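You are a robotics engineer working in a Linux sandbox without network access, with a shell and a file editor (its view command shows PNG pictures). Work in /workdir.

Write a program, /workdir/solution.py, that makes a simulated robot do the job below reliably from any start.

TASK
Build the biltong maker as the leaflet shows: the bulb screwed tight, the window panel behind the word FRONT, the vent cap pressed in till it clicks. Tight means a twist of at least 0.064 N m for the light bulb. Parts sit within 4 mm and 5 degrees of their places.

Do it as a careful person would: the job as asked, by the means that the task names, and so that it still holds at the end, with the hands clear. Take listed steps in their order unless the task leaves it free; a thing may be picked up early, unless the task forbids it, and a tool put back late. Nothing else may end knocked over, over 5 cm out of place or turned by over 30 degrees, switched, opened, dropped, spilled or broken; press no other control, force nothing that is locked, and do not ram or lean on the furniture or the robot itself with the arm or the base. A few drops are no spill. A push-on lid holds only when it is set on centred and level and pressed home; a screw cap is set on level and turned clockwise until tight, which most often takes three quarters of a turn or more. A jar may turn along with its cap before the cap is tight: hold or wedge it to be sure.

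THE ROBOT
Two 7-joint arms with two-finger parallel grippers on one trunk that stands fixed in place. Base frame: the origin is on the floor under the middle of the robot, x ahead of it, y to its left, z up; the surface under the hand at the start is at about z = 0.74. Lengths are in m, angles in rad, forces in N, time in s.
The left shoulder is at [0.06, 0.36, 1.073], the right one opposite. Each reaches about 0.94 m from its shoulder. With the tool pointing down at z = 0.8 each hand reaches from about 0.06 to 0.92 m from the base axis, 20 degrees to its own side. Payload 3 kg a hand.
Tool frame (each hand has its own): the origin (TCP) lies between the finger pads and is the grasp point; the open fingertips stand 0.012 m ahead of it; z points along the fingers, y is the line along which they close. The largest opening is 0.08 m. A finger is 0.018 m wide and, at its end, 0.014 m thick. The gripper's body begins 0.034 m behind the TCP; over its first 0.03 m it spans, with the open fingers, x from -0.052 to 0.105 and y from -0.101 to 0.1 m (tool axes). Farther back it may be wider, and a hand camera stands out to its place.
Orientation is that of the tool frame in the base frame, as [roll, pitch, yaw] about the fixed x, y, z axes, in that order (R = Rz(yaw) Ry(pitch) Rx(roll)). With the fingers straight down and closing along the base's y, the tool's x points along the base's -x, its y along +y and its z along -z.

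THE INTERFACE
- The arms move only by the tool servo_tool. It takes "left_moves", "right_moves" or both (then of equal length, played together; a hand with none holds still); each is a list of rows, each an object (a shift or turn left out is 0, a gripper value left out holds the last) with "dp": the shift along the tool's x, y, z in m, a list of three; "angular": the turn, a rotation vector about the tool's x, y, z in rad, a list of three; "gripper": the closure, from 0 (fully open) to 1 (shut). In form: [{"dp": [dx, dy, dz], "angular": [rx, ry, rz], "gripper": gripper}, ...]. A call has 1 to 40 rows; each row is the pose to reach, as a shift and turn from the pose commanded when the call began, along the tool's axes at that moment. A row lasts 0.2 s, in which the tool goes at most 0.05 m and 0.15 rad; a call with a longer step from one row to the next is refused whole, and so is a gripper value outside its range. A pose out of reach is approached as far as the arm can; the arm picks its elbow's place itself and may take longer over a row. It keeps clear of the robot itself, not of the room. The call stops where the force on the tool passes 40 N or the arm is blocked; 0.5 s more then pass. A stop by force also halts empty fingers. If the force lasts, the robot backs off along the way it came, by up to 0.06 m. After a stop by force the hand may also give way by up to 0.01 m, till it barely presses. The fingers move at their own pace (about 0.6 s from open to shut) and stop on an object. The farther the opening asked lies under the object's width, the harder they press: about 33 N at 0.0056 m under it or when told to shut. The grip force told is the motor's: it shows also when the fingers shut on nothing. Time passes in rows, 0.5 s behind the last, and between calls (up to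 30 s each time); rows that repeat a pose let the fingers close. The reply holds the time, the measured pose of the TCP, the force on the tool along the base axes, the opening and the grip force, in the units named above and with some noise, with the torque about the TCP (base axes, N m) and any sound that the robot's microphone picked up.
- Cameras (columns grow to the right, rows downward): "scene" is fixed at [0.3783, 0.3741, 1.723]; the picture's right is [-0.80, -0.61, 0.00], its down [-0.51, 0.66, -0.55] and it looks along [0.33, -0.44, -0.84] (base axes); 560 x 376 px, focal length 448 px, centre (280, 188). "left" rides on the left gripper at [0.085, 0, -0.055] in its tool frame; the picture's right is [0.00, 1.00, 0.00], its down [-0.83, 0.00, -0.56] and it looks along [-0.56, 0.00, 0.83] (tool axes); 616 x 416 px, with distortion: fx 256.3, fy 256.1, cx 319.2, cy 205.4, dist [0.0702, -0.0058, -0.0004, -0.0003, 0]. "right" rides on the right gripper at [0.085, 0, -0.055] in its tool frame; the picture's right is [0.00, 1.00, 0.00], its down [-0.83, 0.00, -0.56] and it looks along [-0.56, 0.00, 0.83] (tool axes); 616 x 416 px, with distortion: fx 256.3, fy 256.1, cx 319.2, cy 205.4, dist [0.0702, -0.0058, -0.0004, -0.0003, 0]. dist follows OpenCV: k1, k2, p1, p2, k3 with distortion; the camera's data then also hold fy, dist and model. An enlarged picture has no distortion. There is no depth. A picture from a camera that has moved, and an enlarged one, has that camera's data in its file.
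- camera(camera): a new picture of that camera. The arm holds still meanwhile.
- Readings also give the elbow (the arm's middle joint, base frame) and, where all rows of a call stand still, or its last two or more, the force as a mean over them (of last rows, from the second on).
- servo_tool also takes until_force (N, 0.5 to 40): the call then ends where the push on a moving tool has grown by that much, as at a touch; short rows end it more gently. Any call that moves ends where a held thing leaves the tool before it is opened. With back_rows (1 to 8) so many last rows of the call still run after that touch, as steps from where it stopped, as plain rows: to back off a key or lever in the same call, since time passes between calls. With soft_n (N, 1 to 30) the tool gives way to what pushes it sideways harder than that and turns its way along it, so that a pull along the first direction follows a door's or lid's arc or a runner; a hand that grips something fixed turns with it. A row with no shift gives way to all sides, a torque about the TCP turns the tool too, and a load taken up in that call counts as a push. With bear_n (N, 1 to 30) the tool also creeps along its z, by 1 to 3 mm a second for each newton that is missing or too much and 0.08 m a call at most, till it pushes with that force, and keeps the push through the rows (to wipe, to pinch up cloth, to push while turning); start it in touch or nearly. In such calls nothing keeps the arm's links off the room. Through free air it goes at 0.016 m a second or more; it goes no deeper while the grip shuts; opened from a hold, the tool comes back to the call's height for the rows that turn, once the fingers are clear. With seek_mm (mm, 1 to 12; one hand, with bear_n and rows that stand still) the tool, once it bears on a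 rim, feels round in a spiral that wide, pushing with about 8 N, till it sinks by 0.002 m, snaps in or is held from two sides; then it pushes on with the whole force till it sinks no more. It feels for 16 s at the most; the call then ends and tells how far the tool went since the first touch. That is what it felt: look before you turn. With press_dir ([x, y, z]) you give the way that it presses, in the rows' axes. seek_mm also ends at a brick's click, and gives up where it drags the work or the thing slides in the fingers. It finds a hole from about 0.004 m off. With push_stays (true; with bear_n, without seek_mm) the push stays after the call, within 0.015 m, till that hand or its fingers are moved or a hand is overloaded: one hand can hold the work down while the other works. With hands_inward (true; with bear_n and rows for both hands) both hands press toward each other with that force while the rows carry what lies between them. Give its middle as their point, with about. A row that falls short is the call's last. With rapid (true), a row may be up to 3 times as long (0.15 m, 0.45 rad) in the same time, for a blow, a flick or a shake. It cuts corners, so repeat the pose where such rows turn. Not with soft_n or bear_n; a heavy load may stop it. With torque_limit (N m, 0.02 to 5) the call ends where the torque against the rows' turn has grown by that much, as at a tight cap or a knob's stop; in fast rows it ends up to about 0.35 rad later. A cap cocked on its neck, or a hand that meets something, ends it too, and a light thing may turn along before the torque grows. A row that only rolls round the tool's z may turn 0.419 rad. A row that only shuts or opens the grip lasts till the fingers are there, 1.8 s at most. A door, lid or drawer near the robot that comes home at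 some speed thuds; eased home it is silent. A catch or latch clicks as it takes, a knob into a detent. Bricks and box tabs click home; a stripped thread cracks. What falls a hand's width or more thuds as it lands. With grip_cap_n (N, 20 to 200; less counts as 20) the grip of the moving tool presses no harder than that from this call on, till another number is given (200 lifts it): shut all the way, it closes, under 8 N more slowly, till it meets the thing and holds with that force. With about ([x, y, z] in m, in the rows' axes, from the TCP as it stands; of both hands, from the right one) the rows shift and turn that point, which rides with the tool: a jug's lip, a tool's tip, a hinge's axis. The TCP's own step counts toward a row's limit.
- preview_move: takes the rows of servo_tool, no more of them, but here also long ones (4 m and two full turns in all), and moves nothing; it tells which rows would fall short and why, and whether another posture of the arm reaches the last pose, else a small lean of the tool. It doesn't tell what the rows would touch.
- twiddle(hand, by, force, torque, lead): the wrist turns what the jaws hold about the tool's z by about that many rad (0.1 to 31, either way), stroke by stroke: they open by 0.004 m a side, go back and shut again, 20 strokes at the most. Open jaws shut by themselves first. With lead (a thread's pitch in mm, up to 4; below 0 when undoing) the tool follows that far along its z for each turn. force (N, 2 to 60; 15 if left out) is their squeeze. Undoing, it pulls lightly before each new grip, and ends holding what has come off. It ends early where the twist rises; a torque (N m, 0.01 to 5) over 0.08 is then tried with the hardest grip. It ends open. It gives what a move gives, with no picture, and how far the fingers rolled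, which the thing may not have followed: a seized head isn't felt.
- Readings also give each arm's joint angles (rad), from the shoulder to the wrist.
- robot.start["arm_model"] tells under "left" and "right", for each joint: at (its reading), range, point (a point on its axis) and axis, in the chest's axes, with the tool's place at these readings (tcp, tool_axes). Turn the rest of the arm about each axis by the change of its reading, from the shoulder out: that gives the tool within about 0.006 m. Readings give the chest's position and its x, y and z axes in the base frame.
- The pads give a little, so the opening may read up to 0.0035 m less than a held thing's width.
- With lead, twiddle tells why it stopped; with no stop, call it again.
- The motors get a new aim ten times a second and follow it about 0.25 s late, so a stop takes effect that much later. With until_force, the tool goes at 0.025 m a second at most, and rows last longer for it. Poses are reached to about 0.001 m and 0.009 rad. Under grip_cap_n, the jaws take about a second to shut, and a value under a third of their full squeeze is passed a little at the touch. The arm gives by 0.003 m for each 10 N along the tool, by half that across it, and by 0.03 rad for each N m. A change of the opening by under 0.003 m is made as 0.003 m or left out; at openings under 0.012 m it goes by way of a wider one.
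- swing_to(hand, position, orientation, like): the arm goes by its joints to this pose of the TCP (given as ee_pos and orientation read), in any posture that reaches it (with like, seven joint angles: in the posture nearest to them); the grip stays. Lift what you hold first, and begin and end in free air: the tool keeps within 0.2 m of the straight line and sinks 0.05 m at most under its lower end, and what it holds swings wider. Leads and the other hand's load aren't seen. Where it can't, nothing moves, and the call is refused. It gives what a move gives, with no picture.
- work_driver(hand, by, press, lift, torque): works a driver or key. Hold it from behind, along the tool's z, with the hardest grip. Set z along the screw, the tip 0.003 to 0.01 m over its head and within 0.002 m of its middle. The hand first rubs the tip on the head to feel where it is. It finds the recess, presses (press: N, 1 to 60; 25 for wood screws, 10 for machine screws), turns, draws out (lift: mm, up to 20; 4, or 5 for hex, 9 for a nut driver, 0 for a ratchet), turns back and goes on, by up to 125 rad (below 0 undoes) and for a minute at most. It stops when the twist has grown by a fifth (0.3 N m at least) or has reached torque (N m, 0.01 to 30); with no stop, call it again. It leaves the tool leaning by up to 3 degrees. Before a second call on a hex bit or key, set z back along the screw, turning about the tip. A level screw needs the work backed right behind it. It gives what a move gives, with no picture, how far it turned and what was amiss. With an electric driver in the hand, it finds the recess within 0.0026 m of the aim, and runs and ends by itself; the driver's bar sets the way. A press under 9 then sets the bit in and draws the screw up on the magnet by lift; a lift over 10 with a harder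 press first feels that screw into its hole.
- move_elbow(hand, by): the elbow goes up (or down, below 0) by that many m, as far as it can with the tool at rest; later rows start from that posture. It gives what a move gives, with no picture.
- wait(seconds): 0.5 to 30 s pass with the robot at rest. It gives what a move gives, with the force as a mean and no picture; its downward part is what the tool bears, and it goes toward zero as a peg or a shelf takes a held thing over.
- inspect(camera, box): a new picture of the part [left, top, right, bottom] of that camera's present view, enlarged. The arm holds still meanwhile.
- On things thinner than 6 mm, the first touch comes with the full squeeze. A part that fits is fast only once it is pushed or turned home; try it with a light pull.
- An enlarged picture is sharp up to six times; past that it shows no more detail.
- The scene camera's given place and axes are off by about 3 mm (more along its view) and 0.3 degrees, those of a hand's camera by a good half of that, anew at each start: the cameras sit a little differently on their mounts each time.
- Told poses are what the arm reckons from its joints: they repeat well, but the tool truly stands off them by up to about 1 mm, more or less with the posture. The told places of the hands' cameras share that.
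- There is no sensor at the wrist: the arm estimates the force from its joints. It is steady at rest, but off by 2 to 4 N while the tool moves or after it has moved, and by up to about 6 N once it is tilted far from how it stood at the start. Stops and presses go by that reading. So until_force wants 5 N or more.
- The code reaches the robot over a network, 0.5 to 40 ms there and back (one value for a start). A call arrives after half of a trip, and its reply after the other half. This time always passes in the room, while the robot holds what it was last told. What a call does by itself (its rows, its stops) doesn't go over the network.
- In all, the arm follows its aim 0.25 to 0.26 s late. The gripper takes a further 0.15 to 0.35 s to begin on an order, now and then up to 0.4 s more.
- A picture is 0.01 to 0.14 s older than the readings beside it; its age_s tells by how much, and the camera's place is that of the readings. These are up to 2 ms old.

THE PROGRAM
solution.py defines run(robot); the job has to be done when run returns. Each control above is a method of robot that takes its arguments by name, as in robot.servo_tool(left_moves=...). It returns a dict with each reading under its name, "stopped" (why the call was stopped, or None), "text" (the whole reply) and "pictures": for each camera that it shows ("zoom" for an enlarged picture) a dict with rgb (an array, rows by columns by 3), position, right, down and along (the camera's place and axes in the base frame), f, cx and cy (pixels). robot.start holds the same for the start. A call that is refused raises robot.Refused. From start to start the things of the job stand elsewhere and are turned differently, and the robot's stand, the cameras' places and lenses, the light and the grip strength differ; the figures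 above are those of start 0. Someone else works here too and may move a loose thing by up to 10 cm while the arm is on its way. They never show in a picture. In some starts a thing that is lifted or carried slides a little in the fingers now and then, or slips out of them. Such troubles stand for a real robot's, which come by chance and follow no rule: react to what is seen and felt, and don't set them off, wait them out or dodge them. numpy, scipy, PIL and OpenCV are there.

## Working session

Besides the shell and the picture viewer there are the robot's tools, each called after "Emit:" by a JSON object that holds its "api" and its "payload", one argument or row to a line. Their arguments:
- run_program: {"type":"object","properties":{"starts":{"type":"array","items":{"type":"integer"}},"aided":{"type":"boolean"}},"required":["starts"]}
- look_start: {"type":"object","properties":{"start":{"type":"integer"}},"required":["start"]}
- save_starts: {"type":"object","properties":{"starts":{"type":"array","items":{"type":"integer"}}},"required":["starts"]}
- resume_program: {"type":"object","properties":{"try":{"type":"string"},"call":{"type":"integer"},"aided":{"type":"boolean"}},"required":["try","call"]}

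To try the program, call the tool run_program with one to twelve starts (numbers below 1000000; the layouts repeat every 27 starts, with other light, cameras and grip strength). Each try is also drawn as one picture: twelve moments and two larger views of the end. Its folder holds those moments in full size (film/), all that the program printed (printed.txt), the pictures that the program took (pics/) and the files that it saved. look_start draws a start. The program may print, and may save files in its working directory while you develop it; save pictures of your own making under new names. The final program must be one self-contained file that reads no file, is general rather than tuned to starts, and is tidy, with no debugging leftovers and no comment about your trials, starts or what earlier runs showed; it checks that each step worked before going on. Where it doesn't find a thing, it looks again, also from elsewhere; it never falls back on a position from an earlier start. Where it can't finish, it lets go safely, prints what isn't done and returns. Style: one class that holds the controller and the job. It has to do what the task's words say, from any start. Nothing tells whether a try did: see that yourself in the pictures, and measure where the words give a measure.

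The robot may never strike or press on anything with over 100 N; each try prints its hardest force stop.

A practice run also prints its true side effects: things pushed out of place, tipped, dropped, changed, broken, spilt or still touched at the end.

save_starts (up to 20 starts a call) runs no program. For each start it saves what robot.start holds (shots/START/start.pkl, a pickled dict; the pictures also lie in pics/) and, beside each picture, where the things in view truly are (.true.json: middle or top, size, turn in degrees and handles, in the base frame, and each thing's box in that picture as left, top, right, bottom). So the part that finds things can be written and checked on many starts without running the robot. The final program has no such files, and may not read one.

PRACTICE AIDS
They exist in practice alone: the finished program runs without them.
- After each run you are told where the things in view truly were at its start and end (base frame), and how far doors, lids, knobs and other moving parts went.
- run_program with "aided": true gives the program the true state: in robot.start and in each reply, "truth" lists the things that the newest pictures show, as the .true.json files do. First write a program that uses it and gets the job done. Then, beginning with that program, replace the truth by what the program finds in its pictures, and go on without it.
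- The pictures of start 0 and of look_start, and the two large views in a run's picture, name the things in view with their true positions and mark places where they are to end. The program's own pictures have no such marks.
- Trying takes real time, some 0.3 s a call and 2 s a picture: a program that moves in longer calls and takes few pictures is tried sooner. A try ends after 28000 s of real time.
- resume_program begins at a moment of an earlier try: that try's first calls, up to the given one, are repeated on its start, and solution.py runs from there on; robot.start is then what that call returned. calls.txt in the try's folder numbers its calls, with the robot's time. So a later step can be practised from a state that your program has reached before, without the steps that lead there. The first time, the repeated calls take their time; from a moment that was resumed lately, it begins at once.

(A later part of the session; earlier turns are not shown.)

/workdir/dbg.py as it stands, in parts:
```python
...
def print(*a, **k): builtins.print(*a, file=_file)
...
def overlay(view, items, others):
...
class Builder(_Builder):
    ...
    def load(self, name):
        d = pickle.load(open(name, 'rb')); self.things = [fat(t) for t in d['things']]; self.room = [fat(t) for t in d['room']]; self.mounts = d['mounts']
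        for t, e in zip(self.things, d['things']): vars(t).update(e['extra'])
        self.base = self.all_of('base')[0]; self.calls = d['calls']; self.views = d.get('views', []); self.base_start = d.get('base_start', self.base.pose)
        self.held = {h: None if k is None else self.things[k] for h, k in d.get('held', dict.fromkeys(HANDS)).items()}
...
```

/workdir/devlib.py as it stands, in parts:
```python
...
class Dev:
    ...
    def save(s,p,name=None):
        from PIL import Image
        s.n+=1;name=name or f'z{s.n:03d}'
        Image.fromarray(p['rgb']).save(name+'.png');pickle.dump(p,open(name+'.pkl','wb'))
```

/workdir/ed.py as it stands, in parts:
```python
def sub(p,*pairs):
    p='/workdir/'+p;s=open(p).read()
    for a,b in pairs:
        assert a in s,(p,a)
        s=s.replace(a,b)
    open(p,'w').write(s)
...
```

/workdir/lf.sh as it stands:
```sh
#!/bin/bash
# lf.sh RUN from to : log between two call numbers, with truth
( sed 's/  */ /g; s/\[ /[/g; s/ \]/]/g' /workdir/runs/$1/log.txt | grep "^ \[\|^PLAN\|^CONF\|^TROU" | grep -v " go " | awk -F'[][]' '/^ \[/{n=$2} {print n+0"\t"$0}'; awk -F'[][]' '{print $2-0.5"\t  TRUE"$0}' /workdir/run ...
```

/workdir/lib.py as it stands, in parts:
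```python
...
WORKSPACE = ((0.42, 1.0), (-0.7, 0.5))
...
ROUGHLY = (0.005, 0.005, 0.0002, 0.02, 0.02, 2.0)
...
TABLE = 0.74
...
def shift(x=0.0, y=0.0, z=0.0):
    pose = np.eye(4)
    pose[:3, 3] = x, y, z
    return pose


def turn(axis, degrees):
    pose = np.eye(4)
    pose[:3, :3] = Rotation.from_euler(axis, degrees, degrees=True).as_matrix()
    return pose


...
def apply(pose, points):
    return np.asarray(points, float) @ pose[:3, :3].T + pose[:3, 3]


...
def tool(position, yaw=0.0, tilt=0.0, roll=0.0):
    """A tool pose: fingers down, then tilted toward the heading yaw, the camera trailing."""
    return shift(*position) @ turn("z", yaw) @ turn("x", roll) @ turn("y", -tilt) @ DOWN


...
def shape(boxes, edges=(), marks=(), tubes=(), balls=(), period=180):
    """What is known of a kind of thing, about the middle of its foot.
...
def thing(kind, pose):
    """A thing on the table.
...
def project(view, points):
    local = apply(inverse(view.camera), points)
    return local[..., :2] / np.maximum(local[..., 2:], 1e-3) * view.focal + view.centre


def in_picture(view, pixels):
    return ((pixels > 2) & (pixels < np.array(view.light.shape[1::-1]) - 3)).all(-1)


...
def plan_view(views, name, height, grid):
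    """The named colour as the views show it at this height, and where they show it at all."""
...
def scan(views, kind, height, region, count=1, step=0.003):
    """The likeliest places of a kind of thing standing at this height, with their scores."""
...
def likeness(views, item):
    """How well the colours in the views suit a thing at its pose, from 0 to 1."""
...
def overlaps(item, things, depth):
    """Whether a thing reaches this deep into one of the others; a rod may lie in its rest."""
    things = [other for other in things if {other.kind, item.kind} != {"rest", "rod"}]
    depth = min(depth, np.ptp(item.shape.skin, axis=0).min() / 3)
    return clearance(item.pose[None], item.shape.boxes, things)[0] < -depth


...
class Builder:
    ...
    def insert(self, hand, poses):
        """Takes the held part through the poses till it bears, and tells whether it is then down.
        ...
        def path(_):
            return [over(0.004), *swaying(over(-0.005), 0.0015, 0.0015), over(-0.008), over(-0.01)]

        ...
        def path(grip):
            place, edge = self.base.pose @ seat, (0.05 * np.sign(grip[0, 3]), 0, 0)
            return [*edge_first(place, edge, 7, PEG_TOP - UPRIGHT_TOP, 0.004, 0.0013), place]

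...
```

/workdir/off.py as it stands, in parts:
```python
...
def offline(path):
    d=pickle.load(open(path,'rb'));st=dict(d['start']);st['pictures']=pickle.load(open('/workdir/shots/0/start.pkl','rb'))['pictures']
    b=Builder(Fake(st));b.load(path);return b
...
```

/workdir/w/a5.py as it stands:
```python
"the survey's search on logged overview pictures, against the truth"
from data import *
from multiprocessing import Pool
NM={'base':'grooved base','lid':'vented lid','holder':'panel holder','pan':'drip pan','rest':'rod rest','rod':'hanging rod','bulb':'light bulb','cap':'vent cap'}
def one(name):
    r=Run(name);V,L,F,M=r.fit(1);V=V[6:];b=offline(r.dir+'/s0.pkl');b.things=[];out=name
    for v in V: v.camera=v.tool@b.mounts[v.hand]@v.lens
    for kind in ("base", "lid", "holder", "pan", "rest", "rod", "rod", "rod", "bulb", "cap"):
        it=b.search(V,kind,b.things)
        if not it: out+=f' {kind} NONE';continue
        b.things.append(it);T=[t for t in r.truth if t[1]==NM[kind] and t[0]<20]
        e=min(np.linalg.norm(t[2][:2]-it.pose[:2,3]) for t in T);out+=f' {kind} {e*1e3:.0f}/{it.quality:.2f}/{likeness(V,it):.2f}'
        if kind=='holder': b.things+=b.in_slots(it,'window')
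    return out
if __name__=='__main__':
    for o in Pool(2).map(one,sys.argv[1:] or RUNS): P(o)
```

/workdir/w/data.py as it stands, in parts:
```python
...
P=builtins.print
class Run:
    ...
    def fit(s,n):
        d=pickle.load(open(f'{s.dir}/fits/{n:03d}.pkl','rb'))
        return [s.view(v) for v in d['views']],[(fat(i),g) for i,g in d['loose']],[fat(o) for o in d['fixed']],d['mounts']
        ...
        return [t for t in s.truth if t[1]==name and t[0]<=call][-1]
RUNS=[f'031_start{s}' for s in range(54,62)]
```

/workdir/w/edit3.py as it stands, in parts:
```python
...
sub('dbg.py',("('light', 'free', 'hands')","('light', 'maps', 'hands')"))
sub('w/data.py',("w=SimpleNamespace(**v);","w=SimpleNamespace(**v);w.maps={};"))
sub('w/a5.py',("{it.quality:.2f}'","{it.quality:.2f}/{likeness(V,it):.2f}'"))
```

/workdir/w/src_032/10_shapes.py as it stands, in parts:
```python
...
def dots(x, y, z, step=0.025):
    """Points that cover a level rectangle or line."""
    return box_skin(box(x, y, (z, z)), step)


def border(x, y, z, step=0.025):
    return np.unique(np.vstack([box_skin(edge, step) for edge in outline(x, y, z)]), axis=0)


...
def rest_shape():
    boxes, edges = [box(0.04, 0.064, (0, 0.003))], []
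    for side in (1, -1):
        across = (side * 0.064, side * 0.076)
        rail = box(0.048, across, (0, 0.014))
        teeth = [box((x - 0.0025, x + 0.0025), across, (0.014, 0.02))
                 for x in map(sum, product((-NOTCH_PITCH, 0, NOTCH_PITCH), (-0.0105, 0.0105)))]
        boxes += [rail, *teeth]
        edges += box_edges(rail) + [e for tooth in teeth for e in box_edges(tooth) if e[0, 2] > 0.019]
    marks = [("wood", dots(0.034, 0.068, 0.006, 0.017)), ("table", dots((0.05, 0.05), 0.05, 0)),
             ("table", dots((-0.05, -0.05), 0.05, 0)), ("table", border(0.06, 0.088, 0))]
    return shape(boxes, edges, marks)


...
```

```bash
cd /workdir; ./lf.sh 032_start62 66 95 | grep -v PLAN | head -40; grep "drip pan" runs/032_start62/truth.txt; echo; ./lf.sh 032_start71 60 170 | grep -v PLAN | head -90
```

```text
 [66] fit6 bulb [0.6949 -0.0201 0.7793] ypr [-0.02 -0.3 -0.25] q 0.66
 [66] fit6 base [0.6949 -0.02 0.7402] ypr [-0.42 -0.01 -0.] q 0.68
CONFIRM bulb True [0. -0.1 0.]mm [-0.25 -0.29 0.4]deg q 0.66
 [68] fit7 pan [0.5689 -0.3188 0.74] ypr [-3.79 0. 0.] q 0.71
  TRUE[78] drip pan [0.521, -0.336, 0.749] yaw -94.0 tilt 0
 [82] fit8 pan [0.6931 -0.0207 0.894] ypr [-0.6 0.25 0.52] q 0.15
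 [82] fit8 base [0.6945 -0.0197 0.7402] ypr [-0.43 -0.01 -0.] q 0.77
 [82] fit9 pan [0.69 -0.0068 0.8896] ypr [-0.16 1.21 0.59] q 0.21
 [82] fit9 base [0.6944 -0.0197 0.7402] ypr [-0.43 -0.01 -0.] q 0.78
TROUBLE [82] the pan or its seat is not where it should be
 [93] fit10 pan [0.6934 -0.0195 0.8922] ypr [-0.31 0.16 -0.6] q 0.13
 [93] fit10 base [0.6943 -0.0198 0.7402] ypr [-0.42 -0.01 -0.] q 0.78
TROUBLE [93] the pan or its seat is not where it should be
[4] drip pan [0.57, -0.315, 0.749] yaw -94.0 tilt 0
[78] drip pan [0.521, -0.336, 0.749] yaw -94.0 tilt 0

 [60] fit5 bulb [0.5031 0.2023 0.744] ypr [-0. -0. 0.] q 0.66
 [66] servo_tool WIDTH left 0.043 -> 0.0421
  TRUE[69] light bulb [0.695, 0.031, 0.845] yaw -81.0 tilt 8
 [73] fit6 bulb [0.6952 0.0302 0.8094] ypr [0.09 0.26 0.44] q 0.42
 [73] fit6 base [0.6957 0.0307 0.7401] ypr [-0.09 -0.01 0.01] q 0.60
 [77] servo_tool left: STOP=row 5 (left hand):  w F=[0.9, -2.1, -0.8] w=0.0421 []
 [77] insert -> False [0.5 -3.8 4.2]mm [-0.72 -0.24 -0.12]deg
 [83] fit7 bulb [0.6961 0.0308 0.8098] ypr [-0.09 0.18 -0.23] q 0.42
 [83] fit7 base [0.6958 0.0306 0.7401] ypr [-0.09 -0.01 0.01] q 0.59
 [85] servo_tool left: STOP=row 4 (left hand):  w F=[-0.4, -1.3, 0.2] w=0.0421 []
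 [85] insert -> False [1. 1. 10.8]mm [0.11 -0.21 0.]deg
 [91] fit8 bulb [0.6951 0.0311 0.8098] ypr [0.21 0.22 0.1] q 0.41
 [91] fit8 base [0.696 0.0309 0.7401] ypr [-0.1 -0.01 0.01] q 0.59
 [94] servo_tool left: STOP=row 31 (left hand):  F=[1.5, -1.4, -1.5] w=0.0421 []
 [94] insert -> False [2.8 -1.1 10.]mm [-0.31 -0.58 -0.1]deg
  TRUE[96] light bulb [0.694, 0.032, 0.846] yaw -82.0 tilt 11
 [100] fit9 bulb [0.6956 0.0307 0.8101] ypr [-0.2 -0.13 0.09] q 0.39
 [100] fit9 base [0.6957 0.0308 0.7401] ypr [-0.09 -0.01 0.01] q 0.61
 [102] servo_tool left: STOP=row 4 (left hand):  w F=[2.1, -2.8, 0.5] w=0.0421 []
 [102] insert -> False [-0.2 0.8 10.6]mm [0.02 0.16 0.18]deg
 [108] fit10 bulb [0.6952 0.0308 0.8104] ypr [0.09 0.26 0.06] q 0.42
 [108] fit10 base [0.6958 0.0308 0.7401] ypr [-0.08 -0.01 0.01] q 0.62
 [110] servo_tool left: STOP=row 4 (left hand):  w F=[2.2, -1.2, 0.5] w=0.0421 []
 [110] insert -> False [0.7 2. 11.2]mm [0.41 -0.08 0.18]deg
 [123] fit11 bulb [0.6965 0.0317 0.8097] ypr [0.09 -0.38 0.01] q 0.38
 [123] fit11 base [0.6957 0.0311 0.7401] ypr [-0.02 -0.01 0.01] q 0.60
 [127] servo_tool left: STOP=row 4 (left hand):  w F=[0.4, -1.3, 0.4] w=0.0419 []
 [127] insert -> False [3.2 -0.9 9.8]mm [0.35 -0.26 0.06]deg
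  TRUE[129] light bulb [0.694, 0.032, 0.846] yaw -82.0 tilt 14
 [133] fit12 bulb [0.6957 0.0307 0.8101] ypr [0.02 0.69 -0.] q 0.41
 [133] fit12 base [0.6958 0.031 0.7401] ypr [-0.09 -0.01 0.01] q 0.59
 [136] servo_tool left: STOP=row 36 (left hand):  F=[0.7, -1.9, -0.6] w=0.0419 []
 [136] insert -> False [2.6 -1.1 9.8]mm [0.1 -0.79 -0.23]deg
 [142] fit13 bulb [0.6958 0.0307 0.8099] ypr [-0.32 -0.13 0.08] q 0.40
 [142] fit13 base [0.6958 0.0307 0.7401] ypr [-0.09 -0.01 0.01] q 0.61
 [145] servo_tool WIDTH left 0.0419 -> 0.0414
 [146] servo_tool left: STOP=row 4 (left hand):  w F=[0.3, -1.8, -2.0] w=0.0414 []
 [146] insert -> False [2.5 -1.6 6.]mm [0.18 -0.23 0.06]deg
  TRUE[148] light bulb [0.692, 0.035, 0.85] yaw -85.0 tilt 24
 [152] fit14 bulb [0.6959 0.0316 0.8117] ypr [0.04 0.45 0.24] q 0.35
 [152] fit14 base [0.6958 0.0306 0.7401] ypr [-0.1 -0.01 0.01] q 0.61
 [156] insert -> True [-0.6 0.1 -4.]mm [0.06 0.23 -0.33]deg
 [157] twiddle left: STOP=the grip shut on nothing F=[-0.7, -0.7, -0.4] w=0.0 ['fingers rolled: 4.189', 'strokes: 2', 'stopped: th
 [158] twiddle left: STOP=the jaws are shut, and hold nothing F=[-0.6, -0.6, -0.2] w=0.0 ['fingers rolled: 0.0', 'strokes: 0', 'st
 [159] twiddle left: STOP=the jaws are shut, and hold nothing F=[-0.6, -0.7, -0.4] w=0.0 ['fingers rolled: 0.0', 'strokes: 0', 'st
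 [160] twiddle left: STOP=the jaws are shut, and hold nothing F=[-0.6, -0.8, -0.5] w=0.0 ['fingers rolled: 0.0', 'strokes: 0', 'st
  TRUE[163] light bulb [0.691, 0.059, 0.805] yaw -52.0 tilt 117
 [164] fit15 bulb [0.6956 0.0303 0.7816] ypr [-0.1 -0.18 0.23] q 0.15
 [164] fit15 base [0.6954 0.031 0.7401] ypr [-0.09 -0.01 0.01] q 0.64
CONFIRM bulb False [0.2 -0.7 2.5]mm [0.22 -0.17 -0.01]deg q 0.15
 [169] fit16 bulb [0.6954 0.0297 0.7795] ypr [-0.1 -0.37 0.77] q 0.16
 [169] fit16 base [0.6958 0.0312 0.7401] ypr [-0.11 -0.01 0.01] q 0.68
CONFIRM bulb False [-0.4 -1.6 0.4]mm [0.76 -0.36 0.01]deg q 0.16
TROUBLE [169] the bulb has not settled in its seat
TROUBLE [184] the bulb is nowhere to be seen
TROUBLE [199] the bulb is nowhere to be seen
TROUBLE [214] the bulb is nowhere to be seen
```

```bash
cd /workdir && ./lf.sh 032_start69 150 250 | grep -v "^PLAN" | head -90; grep "^PLAN back" runs/032_start69/log.txt
```

```text
  TRUE[161] back panel [0.841, -0.127, 0.907] yaw -90.0 tilt 3
 [165] fit17 back [0.8413 -0.1331 0.7888] ypr [-90.39 -2.83 -0.03] q 0.65
 [165] fit17 base [0.7693 -0.1218 0.7397] ypr [-0.38 0. -0.02] q 0.63
 [169] servo_tool right: STOP=row 4 (right hand):  F=[0.1, 4.6, -2.5] w=0.009 []
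 [169] insert -> False [-4.8 -0.3 27.8]mm [-0.08 2.23 0.03]deg
  TRUE[171] back panel [0.84, -0.129, 0.907] yaw -90.0 tilt 4
 [175] fit18 back [0.838 -0.1322 0.7888] ypr [-90.16 -2.18 -0.71] q 0.36
 [175] fit18 base [0.7688 -0.1214 0.7397] ypr [-0.4 0. -0.02] q 0.63
 [175] fit19 back [0.8397 -0.1375 0.7876] ypr [-90.18 -3.66 -0.24] q 0.65
 [175] fit19 base [0.7686 -0.1215 0.7397] ypr [-0.41 0. -0.02] q 0.64
 [181] servo_tool right: STOP=row 4 (right hand):  F=[2.5, 1.9, -3.0] w=0.009 []
 [181] insert -> False [2.2 -2.2 21.4]mm [-0.86 -0.37 0.]deg
  TRUE[183] back panel [0.838, -0.13, 0.907] yaw -90.0 tilt 6
 [187] fit20 back [0.8336 -0.1328 0.7898] ypr [-89.83 -2.57 -1.55] q 0.33
 [187] fit20 base [0.7686 -0.1219 0.7397] ypr [-0.44 0. -0.02] q 0.64
 [187] fit21 back [0.8374 -0.1426 0.7887] ypr [-89.85 -5.55 -0.4] q 0.67
 [187] fit21 base [0.7686 -0.1222 0.7397] ypr [-0.45 0. -0.02] q 0.66
 [191] servo_tool right: STOP=row 4 (right hand):  F=[-1.0, 2.0, 0.9] w=0.009 []
 [191] insert -> False [-3.8 -1.7 27.8]mm [-0.54 2.2 -0.13]deg
  TRUE[193] back panel [0.838, -0.134, 0.901] yaw -90.0 tilt 7
 [197] fit22 back [0.8356 -0.1259 0.7925] ypr [-89.98 -0.83 -0.95] q 0.18
 [197] fit22 base [0.7693 -0.1219 0.7397] ypr [-0.46 0. -0.02] q 0.67
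 [197] fit23 back [0.8377 -0.15 0.7822] ypr [-89.92 -7.22 -0.5] q 0.66
 [197] fit23 base [0.7691 -0.1219 0.7397] ypr [-0.47 0. -0.02] q 0.68
 [201] servo_tool right: STOP=row 4 (right hand):  F=[2.1, 3.5, -0.7] w=0.009 []
 [201] insert -> False [-3.4 -4.2 27.8]mm [-0.39 2.09 0.08]deg
  TRUE[203] back panel [0.838, -0.14, 0.896] yaw -90.0 tilt 10
 [207] fit24 back [0.8363 -0.1251 0.7897] ypr [-90.08 -0.5 -0.58] q 0.13
 [207] fit24 base [0.7688 -0.1227 0.7397] ypr [-0.59 -0. -0.02] q 0.66
 [207] fit25 back [0.8368 -0.1608 0.779] ypr [-90.42 -9.49 -0.69] q 0.68
 [207] fit25 base [0.7686 -0.1228 0.7397] ypr [-0.6 -0. -0.02] q 0.66
 [210] servo_tool right: STOP=row 12 (right hand):  F=[-0.2, 6.1, -0.5] w=0.009 []
 [210] insert -> False [-4.2 -1.2 28.4]mm [-0.52 2.23 -0.02]deg
  TRUE[213] back panel [0.839, -0.142, 0.895] yaw -90.0 tilt 11
 [214] servo_tool WIDTH right 0.0092 -> 0.0149
 [215] servo_tool WIDTH right 0.0149 -> 0.009
 [216] servo_tool WIDTH right 0.009 -> 0.0095
  TRUE[217] back panel [0.851, -0.18, 0.893] yaw -93.0 tilt 25
 [221] fit26 back [0.8436 -0.1234 0.8084] ypr [-90.9 1.06 0.56] q 0.17
 [221] fit26 base [0.7705 -0.1226 0.7397] ypr [-1.04 -0. -0.02] q 0.67
TROUBLE [221] the back or its seat is not where it should be
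 [224] servo_tool WIDTH right 0.0095 -> 0.009
TROUBLE [224] the right hand fell short of its goal
  TRUE[226] back panel [0.841, -0.177, 0.968] yaw -99.0 tilt 31
  TRUE[229] back panel [0.852, -0.183, 0.893] yaw -94.0 tilt 26
 [233] fit27 back [0.8488 -0.1248 0.8086] ypr [-91.75 0.98 1.07] q 0.13
 [233] fit27 base [0.7703 -0.1232 0.7397] ypr [-1.26 -0. -0.02] q 0.67
TROUBLE [233] the back or its seat is not where it should be
 [236] servo_tool WIDTH right 0.009 -> 0.0128
 [237] servo_tool WIDTH right 0.0128 -> 0.009
TROUBLE [237] the right hand fell short of its goal
TROUBLE [240] the right elbow finds no clear way
 [241] servo_tool right: STOP=None F=[1.7, 3.7, -2.7] w=0.009 ['right hand out of reach, approached as far as the arm can: row 1 (
TROUBLE [242] row 1 steps farther than a row can; nothing
PLAN back cost 1.28 left [-1, 0, 219, 0, 0, 0] -> right [95, 0, 219, 180, 0, 45] spin 0 cpu 2.8
PLAN back cost 0.60 right [95, 0, 219, 180, 0, 45] spin 0 cpu 0.5
PLAN back cost 0.60 right [95, 0, 219, 180, 0, 45] spin 0 cpu 0.6
PLAN back cost 0.60 right [95, 0, 219, 180, 0, 45] spin 0 cpu 0.5
PLAN back cost 0.58 right [95, 0, 219, 180, 0, 45] spin 0 cpu 0.5
```

```bash
cd /workdir && ./lf.sh 032_start72 205 285 | head -70; grep -h "WIDTH\|LOST" runs/032_*/log.txt | sed 's/  */ /g' | head -30
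```

```text
 [206] servo_tool right: STOP=row 15 (right hand):  F=[0.0, -1.1, 1.5] w=0.02 []
 [206] insert -> True [1. -0.7 0.1]mm [-0.08 -0.18 -0.12]deg
  TRUE[209] gauze panel [0.742, -0.168, 0.869] yaw -1.0 tilt 2
 [210] fit21 gauze [0.742 -0.1776 0.7527] ypr [-0.74 -0.05 -2.21] q 0.63
 [210] fit21 base [0.7431 -0.07 0.7402] ypr [-0.68 -0. 0.] q 0.61
 [210] fit21 window [0.6755 -0.0686 0.7521] ypr [-90.6 0. 1.56] q 0.59
 [210] fit21 back [0.8107 -0.0713 0.7521] ypr [-90.56 0.01 -0.06] q 0.58
CONFIRM gauze True [0.2 0.2 0.5]mm [-2.21 -0.05 -0.06]deg q 0.63
PLAN gauze cost 0.07 left [18, 6, 214, 0, 0, 0] spin 0 cpu 0.6
 [212] fit22 gauze [0.6943 0.2896 0.7481] ypr [10.8 -0.01 -1.83] q 0.44
  TRUE[223] gauze panel [0.746, 0.088, 0.915] yaw 179.0 tilt 5
 [227] fit23 gauze [0.7456 0.0842 0.7981] ypr [178.98 -0.03 4.75] q 0.45
 [227] fit23 base [0.7422 -0.0699 0.7402] ypr [-0.7 -0. 0.] q 0.56
 [227] fit23 window [0.6746 -0.0686 0.7522] ypr [-90.71 -0.01 1.55] q 0.64
 [227] fit23 back [0.8099 -0.0716 0.752] ypr [-90.69 0. 0.05] q 0.56
 [232] servo_tool left: STOP=row 15 (left hand):  F=[0.1, 1.0, 0.6] w=0.02 []
 [232] insert -> True [-0.3 -0.1 0.]mm [-0.02 0.02 0.02]deg
  TRUE[235] gauze panel [0.744, 0.032, 0.869] yaw 179.0 tilt 0
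 [236] fit24 gauze [0.7439 0.0422 0.7522] ypr [179.32 0.01 -1.33] q 0.62
 [236] fit24 base [0.7421 -0.0699 0.7402] ypr [-0.62 -0. 0.] q 0.12
 [236] fit24 window [0.6745 -0.0685 0.7518] ypr [-90.65 -0. 1.6] q 0.61
 [236] fit24 back [0.8099 -0.071 0.7526] ypr [-90.58 0.01 1.1] q 0.29
CONFIRM gauze False [-0.5 -4.4 0.]mm [-1.33 0.01 -0.06]deg q 0.62
 [240] fit25 gauze [0.7438 0.0429 0.7525] ypr [179.35 -0.05 -1.36] q 0.62
 [240] fit25 base [0.7419 -0.0697 0.7402] ypr [-0.69 -0. 0.] q 0.44
 [240] fit25 window [0.6745 -0.0686 0.752] ypr [-90.57 -0.01 1.59] q 0.59
 [240] fit25 back [0.8097 -0.0709 0.7522] ypr [-90.71 0.01 0.17] q 0.54
CONFIRM gauze False [-0.5 -4.9 0.3]mm [-1.36 -0.05 0.05]deg q 0.62
TROUBLE [240] the gauze has not settled in its seat
PLAN gauze cost 0.09 left [18, 5, 214, 180, 0, 8] spin 0 cpu 0.5
 [253] fit26 gauze [0.7438 0.0405 0.7522] ypr [179.35 -0.1 -0.69] q 0.66
  TRUE[265] back panel [0.813, -0.072, 0.87] yaw -91.0 tilt 2
  TRUE[265] gauze panel [0.767, 0.087, 0.922] yaw -179.0 tilt 15
 [269] fit27 gauze [0.7477 0.0819 0.7973] ypr [179.29 0.74 5.02] q 0.17
 [269] fit27 base [0.7424 -0.0698 0.7402] ypr [-0.64 -0. 0.] q 0.58
 [269] fit27 window [0.6748 -0.0687 0.7522] ypr [-90.63 -0. 1.94] q 0.56
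 [269] fit27 back [0.8102 -0.0718 0.752] ypr [-90.71 0.01 -1.69] q 0.57
TROUBLE [269] the gauze or its seat is not where it should be
PLAN gauze cost 0.09 left [18, 5, 214, 180, 0, 8] spin 0 cpu 0.4
  TRUE[279] gauze panel [0.766, 0.089, 0.921] yaw -180.0 tilt 15
 [281] fit28 gauze [0.7454 0.0836 0.7988] ypr [179.34 0.17 4.76] q 0.21
 [281] fit28 base [0.7424 -0.0697 0.7402] ypr [-0.66 -0. 0.] q 0.54
 [281] fit28 window [0.6751 -0.0685 0.7522] ypr [-90.7 0. 2.03] q 0.57
 [281] fit28 back [0.8102 -0.0717 0.752] ypr [-90.75 -0. -1.68] q 0.57
TROUBLE [281] the gauze or its seat is not where it should be
PLAN gauze cost 0.09 left [18, 5, 214, 180, 0, 8] spin 0 cpu 0.5
 [302] servo_tool LOST stopped in row 17 (right hand): the held thing left the tool; the commanded pose is now the measured one 1 ['heard: thud']
 [214] servo_tool WIDTH right 0.0092 -> 0.0149
 [215] servo_tool WIDTH right 0.0149 -> 0.009
 [216] servo_tool WIDTH right 0.009 -> 0.0095
 [224] servo_tool WIDTH right 0.0095 -> 0.009
 [236] servo_tool WIDTH right 0.009 -> 0.0128
 [237] servo_tool WIDTH right 0.0128 -> 0.009
 [66] servo_tool WIDTH left 0.043 -> 0.0421
 [145] servo_tool WIDTH left 0.0419 -> 0.0414
```

```bash
cd /workdir && for r in runs/031_start* runs/032_start*; do echo "$r: $(grep -m1 '^PLAN back' $r/log.txt | cut -c11-90)"; awk '/^PLAN back/{f=1} /^==== back/{f=0} f&&/fit[0-9]* back/' $r/log.txt | sed 's/  */ /g; s/\[ /[/g; s/back.* q/q/' | head -5 | tr '\n' ';' | cut -c1-420; echo; done 2>&1 | grep -v "^$"
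```

```text
runs/031_start54: cost 0.51 left [-95, 0, 219, 0, 0, 30] spin 0 cpu 0.4
 [121] fit14 q 0.53 moved [1.8 0.4 0.2]mm [-0.04 -0. -0.05]deg; [136] fit15 q 0.51 moved [-0.7 0.4 0.5]mm [-0.15 -0.08 0.37]deg; [144] fit16 q 0.50 moved [-2.2 -0.3 -0.5]mm [-0.08 0.43 -0.03]deg; [152] fit17 q 0.52 moved [-1.3 0.4 -0.6]mm [0.1 0.33 0.07]deg; [159] fit18 q 0.53 moved [0.1 -0. -0.1]mm [0.21 0.27 0.05]deg;
runs/031_start55: cost 0.82 left [-95, 0, 219, 0, 0, 15] spin 0 cpu 2.8
 [88] fit10 q 0.60 moved [-0. 0.4 0. ]mm [0.21 -0.01 -0.03]deg; [104] fit11 q 0.53 moved [-1.6 0.2 -0.8]mm [0.08 0.31 -0.36]deg; [111] fit12 q 0.57 moved [-0.4 -1.5 -0.6]mm [-0.11 0.27 0.01]deg;
runs/031_start56: cost 0.44 left [-95, 0, 219, 0, 0, 30] spin 0 cpu 0.4
 [106] fit11 q 0.54 moved [0.7 -0.2 0.1]mm [0.07 -0.01 -0.09]deg; [121] fit12 q 0.53 moved [-0.7 0.1 -0.6]mm [0.09 0.14 -0.5 ]deg; [128] fit13 q 0.54 moved [0.2 -1.8 0.2]mm [-0.39 -0.2 0.38]deg;
runs/031_start57: cost 0.72 left [-50, 0, 225, 0, 0, 30] spin 0 cpu 3.1
 [101] fit11 q 0.58 moved [-0.2 0. -0.1]mm [0.11 -0. -0.04]deg; [116] fit12 q 0.61 moved [0.6 0.4 0.6]mm [0.15 0.14 -0.35]deg; [123] fit13 q 0.48 moved [0.5 -0.7 -0.7]mm [0.21 0.06 0.18]deg;
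runs/031_start58: cost 0.79 left [-50, 0, 225, 0, 0, 30] spin 0 cpu 2.9
 [142] fit14 q 0.49 moved [0.3 0. 0.1]mm [-0.06 -0.01 -0.06]deg; [156] fit15 q 0.50 moved [2.3 -0.6 1.2]mm [-0.13 -0.96 0.12]deg; [163] fit16 q 0.52 moved [-0.1 0. -0.7]mm [0.68 0.05 -0.27]deg;
runs/031_start59: cost 0.71 left [-95, 0, 219, 180, 0, -30] spin 0 cpu 2.8
 [109] fit13 q 0.38 moved [-2.3 -0. -0. ]mm [0.01 -0.01 0.01]deg; [126] fit14 q 0.54 moved [-1. 1.1 -0.8]mm [0.21 0.37 -0.43]deg; [133] fit15 q 0.48 moved [-0. 0. 0.2]mm [0.05 0.28 0.22]deg;
runs/031_start60: cost 1.26 left [-95, 0, 219, 0, 0, 30] spin 0 cpu 3.1
 [119] fit14 q 0.63 moved [-0.1 -0.1 0. ]mm [-0.05 -0.01 0.01]deg; [136] fit15 q 0.56 moved [-2.5 -0.7 -1.7]mm [-0.06 0.74 -0.17]deg; [143] fit16 q 0.55 moved [-1.7 -0.5 -0.4]mm [-1.28 0.27 0.19]deg;
runs/031_start61: cost 1.41 left [-1, 0, 219, 0, 0, 15] -> right [95, 0, 219, 180, 0, 45] spin 0 c
 [120] fit14 q 0.62 moved [-0.5 -0. -0. ]mm [0.04 -0. -0.03]deg; [133] fit15 q 0.58 moved [-2.7 -0.2 1.4]mm [-0.03 0.03 -0.19]deg; [148] fit16 q 0.43 moved [5.9 -0.8 -2.7]mm [0.07 -1.02 0.23]deg; [155] fit17 q 0.52 moved [-2. 1.7 -3.6]mm [-0.15 -1.7 -1.19]deg; [160] fit18 q 0.58 moved [3.6 -1.9 1.2]mm [-0.15 1.31 1.37]deg;
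runs/032_start62: 
runs/032_start63: cost 1.60 left [1, 0, 219, 180, 0, 0] -> right [-95, 0, 219, 0, 0, 45] spin 180 
 [122] fit13 q 0.57 moved [-0.2 0. -0.1]mm [-0.04 -0. -0.04]deg; [133] fit14 q 0.53 moved [-0.9 1.4 0.2]mm [0.08 -0.11 0.04]deg; [150] fit15 q 0.72 moved [-4. -0.2 -2.4]mm [0.09 1.27 -0.12]deg; [159] fit16 q 0.65 moved [1.3 0.9 -0.4]mm [-1.6 -0.22 0.06]deg;
runs/032_start64: 
runs/032_start65: cost 1.19 left [-95, 0, 219, 0, 0, 30] spin 0 cpu 2.7
 [121] fit13 q 0.57 moved [-1. 0.4 -0.1]mm [0.06 -0. 0.02]deg; [138] fit14 q 0.59 moved [-1.1 -0.4 -1.6]mm [-0.02 0.62 -0.01]deg; [147] fit15 q 0.57 moved [-1.4 -1.4 -0.7]mm [-0.43 0.39 -0.08]deg;
runs/032_start66: cost 0.53 left [-95, 0, 219, 180, 0, -45] spin 0 cpu 0.6
 [109] fit12 q 0.49 moved [-0.8 -0.1 -0. ]mm [-0.15 -0. -0.03]deg; [125] fit13 q 0.62 moved [-1.1 0.2 0.5]mm [0.05 0.34 -0.07]deg; [134] fit14 q 0.55 moved [-0.3 0.3 -0.5]mm [0.24 0.2 -0.23]deg;
runs/032_start67: cost 1.01 left [-50, 0, 219, 0, 0, 15] -> right [50, 0, 219, 180, 0, 45] spin 0 
 [106] fit11 q 0.43 moved [0.4 0.2 0.1]mm [-0.07 0.01 0.02]deg; [117] fit12 q 0.58 moved [-0.2 -0.7 -0.5]mm [-0.2 0.13 0.04]deg; [132] fit13 q 0.63 moved [-3.1 1. -1.5]mm [0.12 0.65 0.03]deg; [143] fit14 q 0.64 moved [0. -0.7 -0.9]mm [0.01 -0.11 0.05]deg;
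runs/032_start68: 
runs/032_start69: cost 1.28 left [-1, 0, 219, 0, 0, 0] -> right [95, 0, 219, 180, 0, 45] spin 0 cp
 [138] fit15 q 0.43 moved [-0.1 0. 0. ]mm [-0.1 -0. 0.07]deg; [149] fit16 q 0.52 moved [3.2 0.2 0.8]mm [0.12 -0.56 -0.13]deg; [165] fit17 q 0.65 moved [9.4 1. -5. ]mm [0.11 -2.52 -0.07]deg; [175] fit18 q 0.36 moved [8.7 -1.8 -4.6]mm [-0.49 -1.99 0.11]deg; [175] fit19 q 0.65 moved [0.4 0. 0. ]mm [-0.02 -0.03 0. ]deg;
runs/032_start70: 
runs/032_start71: 
runs/032_start72: cost 1.00 left [-50, 0, 219, 0, 0, 15] -> right [50, 0, 219, 180, 0, 45] spin 0 
 [106] fit11 q 0.55 moved [-0.3 0.3 0.1]mm [0.05 -0. 0.02]deg; [117] fit12 q 0.56 moved [0.6 0.2 0.5]mm [-0.04 -0.09 -0.17]deg; [132] fit13 q 0.63 moved [-2.2 -0. -0.9]mm [0.03 0.47 0.14]deg; [141] fit14 q 0.55 moved [0.1 -1.1 -1. ]mm [-0.14 -0.06 -0.03]deg;
runs/032_start73: cost 0.21 left [-50, 0, 219, 0, 0, 15] spin 0 cpu 0.7
 [90] fit11 q 0.45 moved [-0.1 0.1 0.1]mm [-0.02 -0.01 -0.03]deg; [105] fit12 q 0.63 moved [0.9 0. 0. ]mm [0.04 0. -0.19]deg; [114] fit13 q 0.36 moved [-0.2 -0.7 -0.3]mm [0.43 0.07 -0. ]deg;
```

```bash
cd /workdir && grep -n "finger_force\|grip" runs/032_start69/calls.txt | head -5; sed -n 150,170p runs/032_start69/calls.txt | cut -c1-200; python3 - <<'EOF'
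import pickle,glob
for f in sorted(glob.glob('/workdir/runs/032_*/fail1.pkl')):
    try:
        import sys; sys.path.insert(0,'/workdir')
        d=pickle.load(open(f,'rb'));s=d['start'];print(f[14:26],[ (h,s[h+'_width'],s[h+'_finger_force']) for h in('left','right')])
    except Exception as e: print(f,e)
EOF
```

```text
150 389.6 s servo_tool
151 391.1 s servo_tool
152 393.6 s servo_tool
153 395.1 s servo_tool
154 396.4 s servo_tool
155 398.5 s servo_tool
156 400.0 s swing_to
157 402.9 s servo_tool
158 405.7 s servo_tool
159 407.6 s servo_tool
160 411.3 s servo_tool
161 411.3 s inspect
162 414.9 s servo_tool
163 414.9 s inspect
164 417.3 s servo_tool
165 417.3 s inspect
166 419.3 s servo_tool
167 427.8 s servo_tool
168 429.7 s servo_tool
169 431.2 s servo_tool
170 433.4 s servo_tool
032_start62/ [('left', 0.0582, 0.1), ('right', 0.0, 18.0)]
032_start63/ [('left', 0.032, 0.0), ('right', 0.0, 18.1)]
032_start64/ [('left', 0.0802, 0.0), ('right', 0.0802, 0.0)]
032_start66/ [('left', 0.0319, 0.1), ('right', 0.0177, 0.0)]
032_start68/ [('left', 0.0799, 0.1), ('right', 0.0799, 0.0)]
032_start69/ [('left', 0.0409, 0.0), ('right', 0.0092, 22.8)]
032_start70/ [('left', 0.0216, 0.1), ('right', 0.0799, 0.0)]
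032_start71/ [('left', 0.0421, 20.3), ('right', 0.0216, 0.0)]
032_start72/ [('left', 0.032, 0.1), ('right', 0.032, 0.1)]
032_start73/ [('left', 0.0179, 0.0), ('right', 0.0737, 0.1)]
```

```bash
cd /workdir/w && cat > a8.py <<'EOF'
from data import *
def one(name,kinds):
    r=Run(name);V,L,F,M=r.fit(1);V=V[6:];b=offline(r.dir+'/fail1.pkl');known=b.things;M=b.mounts
    for v in V: v.camera=v.tool@M[v.hand]@v.lens
    for kind in kinds:
        things=[t for t in known if t.kind!=kind];b.things=known
        T=[t for t in r.truth if t[1]=='rod rest' and t[0]<20];out=f'{name[-2:]} {kind}:'
        for score,pose in scan(V,kind,TABLE,WORKSPACE,8):
            it=thing(kind,pose);e0=np.linalg.norm(T[0][2][:2]-it.pose[:2,3])
            if score<.65 or overlaps(it,things,.012): out+=' ov';continue
            fit(V,[(it,ROUGHLY)],things,M)
            e=min(np.linalg.norm(t[2][:2]-it.pose[:2,3]) for t in T);out+=f'  e{e0*1e3:.0f}>{e*1e3:.0f} s{score:.2f} l{likeness(V,it):.2f} q{it.quality:.2f}'
        P(out)
        it=thing('rest',shift(*T[0][2][:2],TABLE)@turn('z',T[0][3]+90))
        P([round(float(plan_view(V,n,apply(it.pose,p)[0,2],apply(it.pose,p)[None,:,:2]).mean()),2) for n,p in it.shape.marks])
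        for v in V:
            v.camera=v.tool@M[v.hand]@v.lens;im=overlay(v,[it],[]);c=project(v,it.pose[:3,3]).astype(int)
            if in_picture(v,c): ims.append(cv2.resize(cv2.getRectSubPix(im,(260,220),tuple(map(float,c))),None,fx=2,fy=2))
ims=[]
for n in sys.argv[1:]: one('032_start'+n,['rest'])
Image.fromarray(np.vstack([np.hstack(ims[:3]),np.hstack(ims[-3:])])).save('a.png')
EOF
OMP_NUM_THREADS=1 python3 a8.py 64 68
```

```text
64 rest:  e10>1 s0.78 l0.50 q0.34  e36>32 s0.76 l0.70 q0.09  e56>62 s0.75 l0.65 q0.05  e9>20 s0.74 l0.36 q0.39  e20>13 s0.72 l0.44 q0.17  e35>27 s0.71 l0.60 q0.11  e80>82 s0.70 l0.64 q0.09  e68>72 s0.69 l0.60 q0.07
[1.0, 0.3, 0.58, 0.56]
68 rest:  e8>1 s0.87 l0.50 q0.44  e33>26 s0.84 l0.59 q0.12  e19>10 s0.81 l0.52 q0.30  e35>29 s0.80 l0.64 q0.11  e59>63 s0.80 l0.75 q0.12  e23>16 s0.80 l0.45 q0.16  e56>56 s0.79 l0.76 q0.07  e48>39 s0.79 l0.77 q0.10
[1.0, 0.0, 0.85, 0.6]
```

View /workdir/w/a.png

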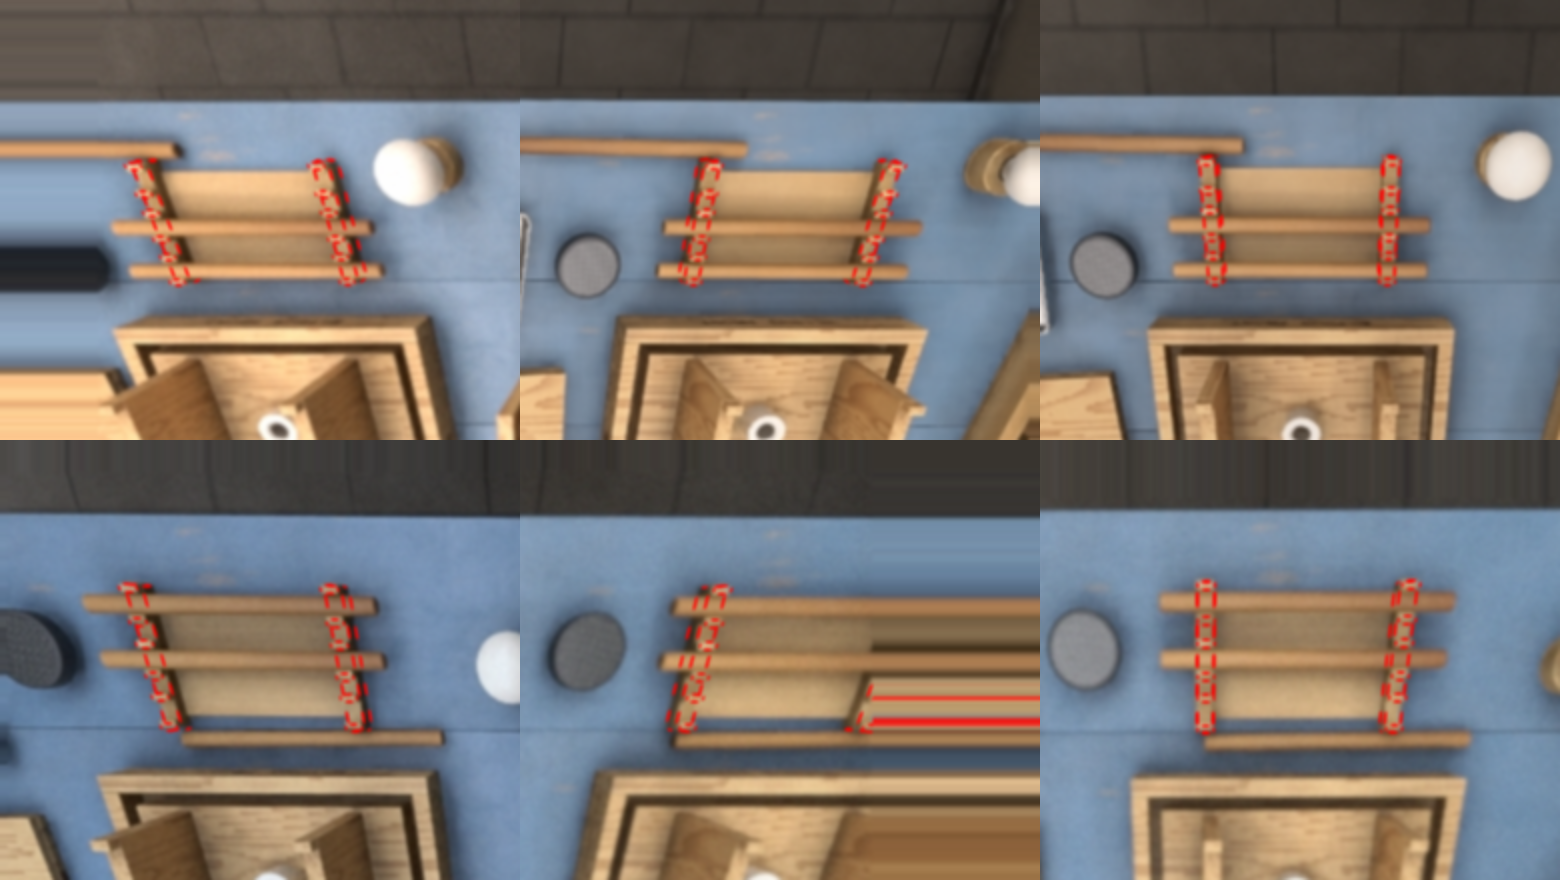

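```bash
cd /workdir && python3 - <<'EOF'
from ed import *
sub('src/10_shapes.py',("""    marks = [("wood", dots(0.034, 0.068, 0.006, 0.017)), ("table", dots((0.05, 0.05), 0.05, 0)),
             ("table", dots((-0.05, -0.05), 0.05, 0)), ("table", border(0.06, 0.088, 0))]
""","""    beside = np.array(list(product((-0.047, 0.047), np.linspace(-0.05, 0.05, 5), [0])))
    beyond = np.array(list(product((-0.0175, 0.0175), (-0.095, -0.085, 0.085, 0.095), [0])))
    tips = np.array(list(product((-0.045, 0.045), (-0.07, 0.07), [0.017])))
    marks = [("wood", dots(0.034, 0.068, 0.006, 0.017)), ("wood", tips), ("table", beside), ("table", beyond)]
"""))
sub('w/a5.py',("b=offline(r.dir+'/s0.pkl')","b=offline(r.dir+('/s0.pkl' if os.path.exists(r.dir+'/s0.pkl') else '/fail1.pkl'))"),
 ("out+=f' {kind} {e*1e3:.0f}/{it.quality:.2f}/{likeness(V,it):.2f}'","out+=f' {kind[:2]} {e*1e3:.0f}/{it.quality*100:.0f}/{likeness(V,it)*100:.0f}'"))
sub('w/data.py',("RUNS=[f'031_start{s}' for s in range(54,62)]","RUNS=sorted(d.split('/')[-1] for d in glob.glob('/workdir/runs/0[3-9]*_start*') if d.split('/')[-1]>'031' and os.path.exists(d+'/fits/001.pkl'))"))
EOF
./build.sh e10.py; cd w;  OMP_NUM_THREADS=1 python3 a5.py
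```

```text
031_start54 ba 1/73/91 li 2/61/96 ho 2/68/72 pa 2/56/99 re 2/38/97 ro 2/49/98 ro 2/38/99 ro 2/38/98 bu 2/56/96 ca 1/40/100
031_start55 ba 1/78/86 li 1/65/91 ho 1/68/69 pa 1/53/99 re 2/41/93 ro 2/43/99 ro 1/41/98 ro 1/41/99 bu 1/62/99 ca 1/56/100
031_start56 ba 1/74/89 li 2/59/94 ho 1/74/76 pa 3/50/100 re 0/40/93 ro 1/52/95 ro 3/40/96 ro 3/39/97 bu 0/61/94 ca 2/38/100
031_start57 ba 2/75/91 li 2/65/91 ho 2/74/76 pa 3/63/100 re 1/39/98 ro 1/53/99 ro 2/39/99 ro 3/36/98 bu 3/61/95 ca 2/40/100
031_start58 ba 0/73/86 li 1/57/95 ho 0/69/69 pa 2/55/99 re 1/42/97 ro 1/48/99 ro 2/38/100 ro 2/36/99 bu 0/65/95 ca 1/42/86
031_start59 ba 0/69/89 li 1/61/95 ho 1/62/78 pa 6/58/100 re 0/43/98 ro 1/53/96 ro 2/41/99 ro 0/39/100 bu 0/60/95 ca 1/36/100
031_start60 ba 1/77/87 li 1/70/91 ho 1/68/68 pa 1/56/99 re 0/41/84 ro 2/47/98 ro 3/46/98 ro 3/43/98 bu 0/61/98 ca 1/58/99
031_start61 ba 1/73/90 li 4/66/90 ho 1/62/73 pa 2/47/99 re 0/39/84 ro 3/43/98 ro 2/37/99 ro 3/39/95 bu 1/47/94 ca 1/37/100
032_start62 ba 1/74/88 li 1/61/92 ho 1/63/65 pa 4/48/100 re 1/49/96 ro 1/54/99 ro 1/47/100 ro 2/47/99 bu 1/63/98 ca 1/51/100
032_start63 ba 1/78/90 li 1/69/90 ho 1/66/69 pa 2/55/99 re 1/42/83 ro 3/44/98 ro 3/42/99 ro 2/42/93 bu 1/56/97 ca 1/53/99
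032_start64 ba 0/74/88 li 0/72/82 ho 1/65/74 pa 1/53/91 re 1/41/79 ro 1/41/94 ro 1/39/91 ro 2/35/95 bu 0/57/94 ca 1/41/98
032_start65 ba 1/74/87 li 1/64/87 ho 1/62/70 pa 2/55/98 re 1/40/81 ro 2/39/99 ro 1/36/98 ro 4/34/98 bu 1/55/98 ca 2/54/99
032_start66 ba 1/75/88 li 1/69/90 ho 1/60/66 pa 3/54/100 re 0/47/93 ro 0/47/94 ro 3/40/97 ro 2/37/98 bu 1/61/99 ca 0/55/99
032_start67 ba 1/69/90 li 2/60/93 ho 1/62/72 pa 3/56/100 re 0/40/92 ro 0/38/99 ro 2/37/100 ro 2/36/99 bu 0/55/97 ca 1/39/98
032_start68 ba 1/69/86 li 2/55/92 ho 1/65/83 pa 4/50/99 re 1/44/95 ro 1/45/99 ro 3/36/98 rod NONE bu 1/58/98 ca 2/45/100
032_start69 ba 1/71/89 li 0/67/85 ho 1/59/71 pa 1/59/99 re 2/38/83 ro 1/41/99 ro 1/36/98 ro 2/32/99 bu 1/54/96 ca 2/37/99
032_start70 ba 0/68/87 li 0/56/82 ho 1/63/82 pa 2/50/94 re 1/42/87 ro 1/38/98 ro 1/37/98 ro 2/32/97 bu 1/55/98 ca 1/46/99
032_start71 ba 1/68/87 li 0/55/92 ho 1/66/83 pa 6/49/98 re 2/37/97 ro 1/42/98 ro 1/34/99 ro 2/34/98 bu 1/55/99 ca 2/47/99
032_start72 ba 0/69/91 li 1/58/91 ho 0/58/69 pa 3/56/100 re 0/39/91 ro 1/39/99 ro 1/38/99 ro 2/35/98 bu 1/54/94 ca 1/34/99
032_start73 ba 1/72/89 li 1/59/94 ho 1/73/84 pa 3/52/100 re 1/43/98 ro 0/44/99 ro 1/37/99 ro 2/35/98 bu 1/60/96 ca 1/49/99
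```

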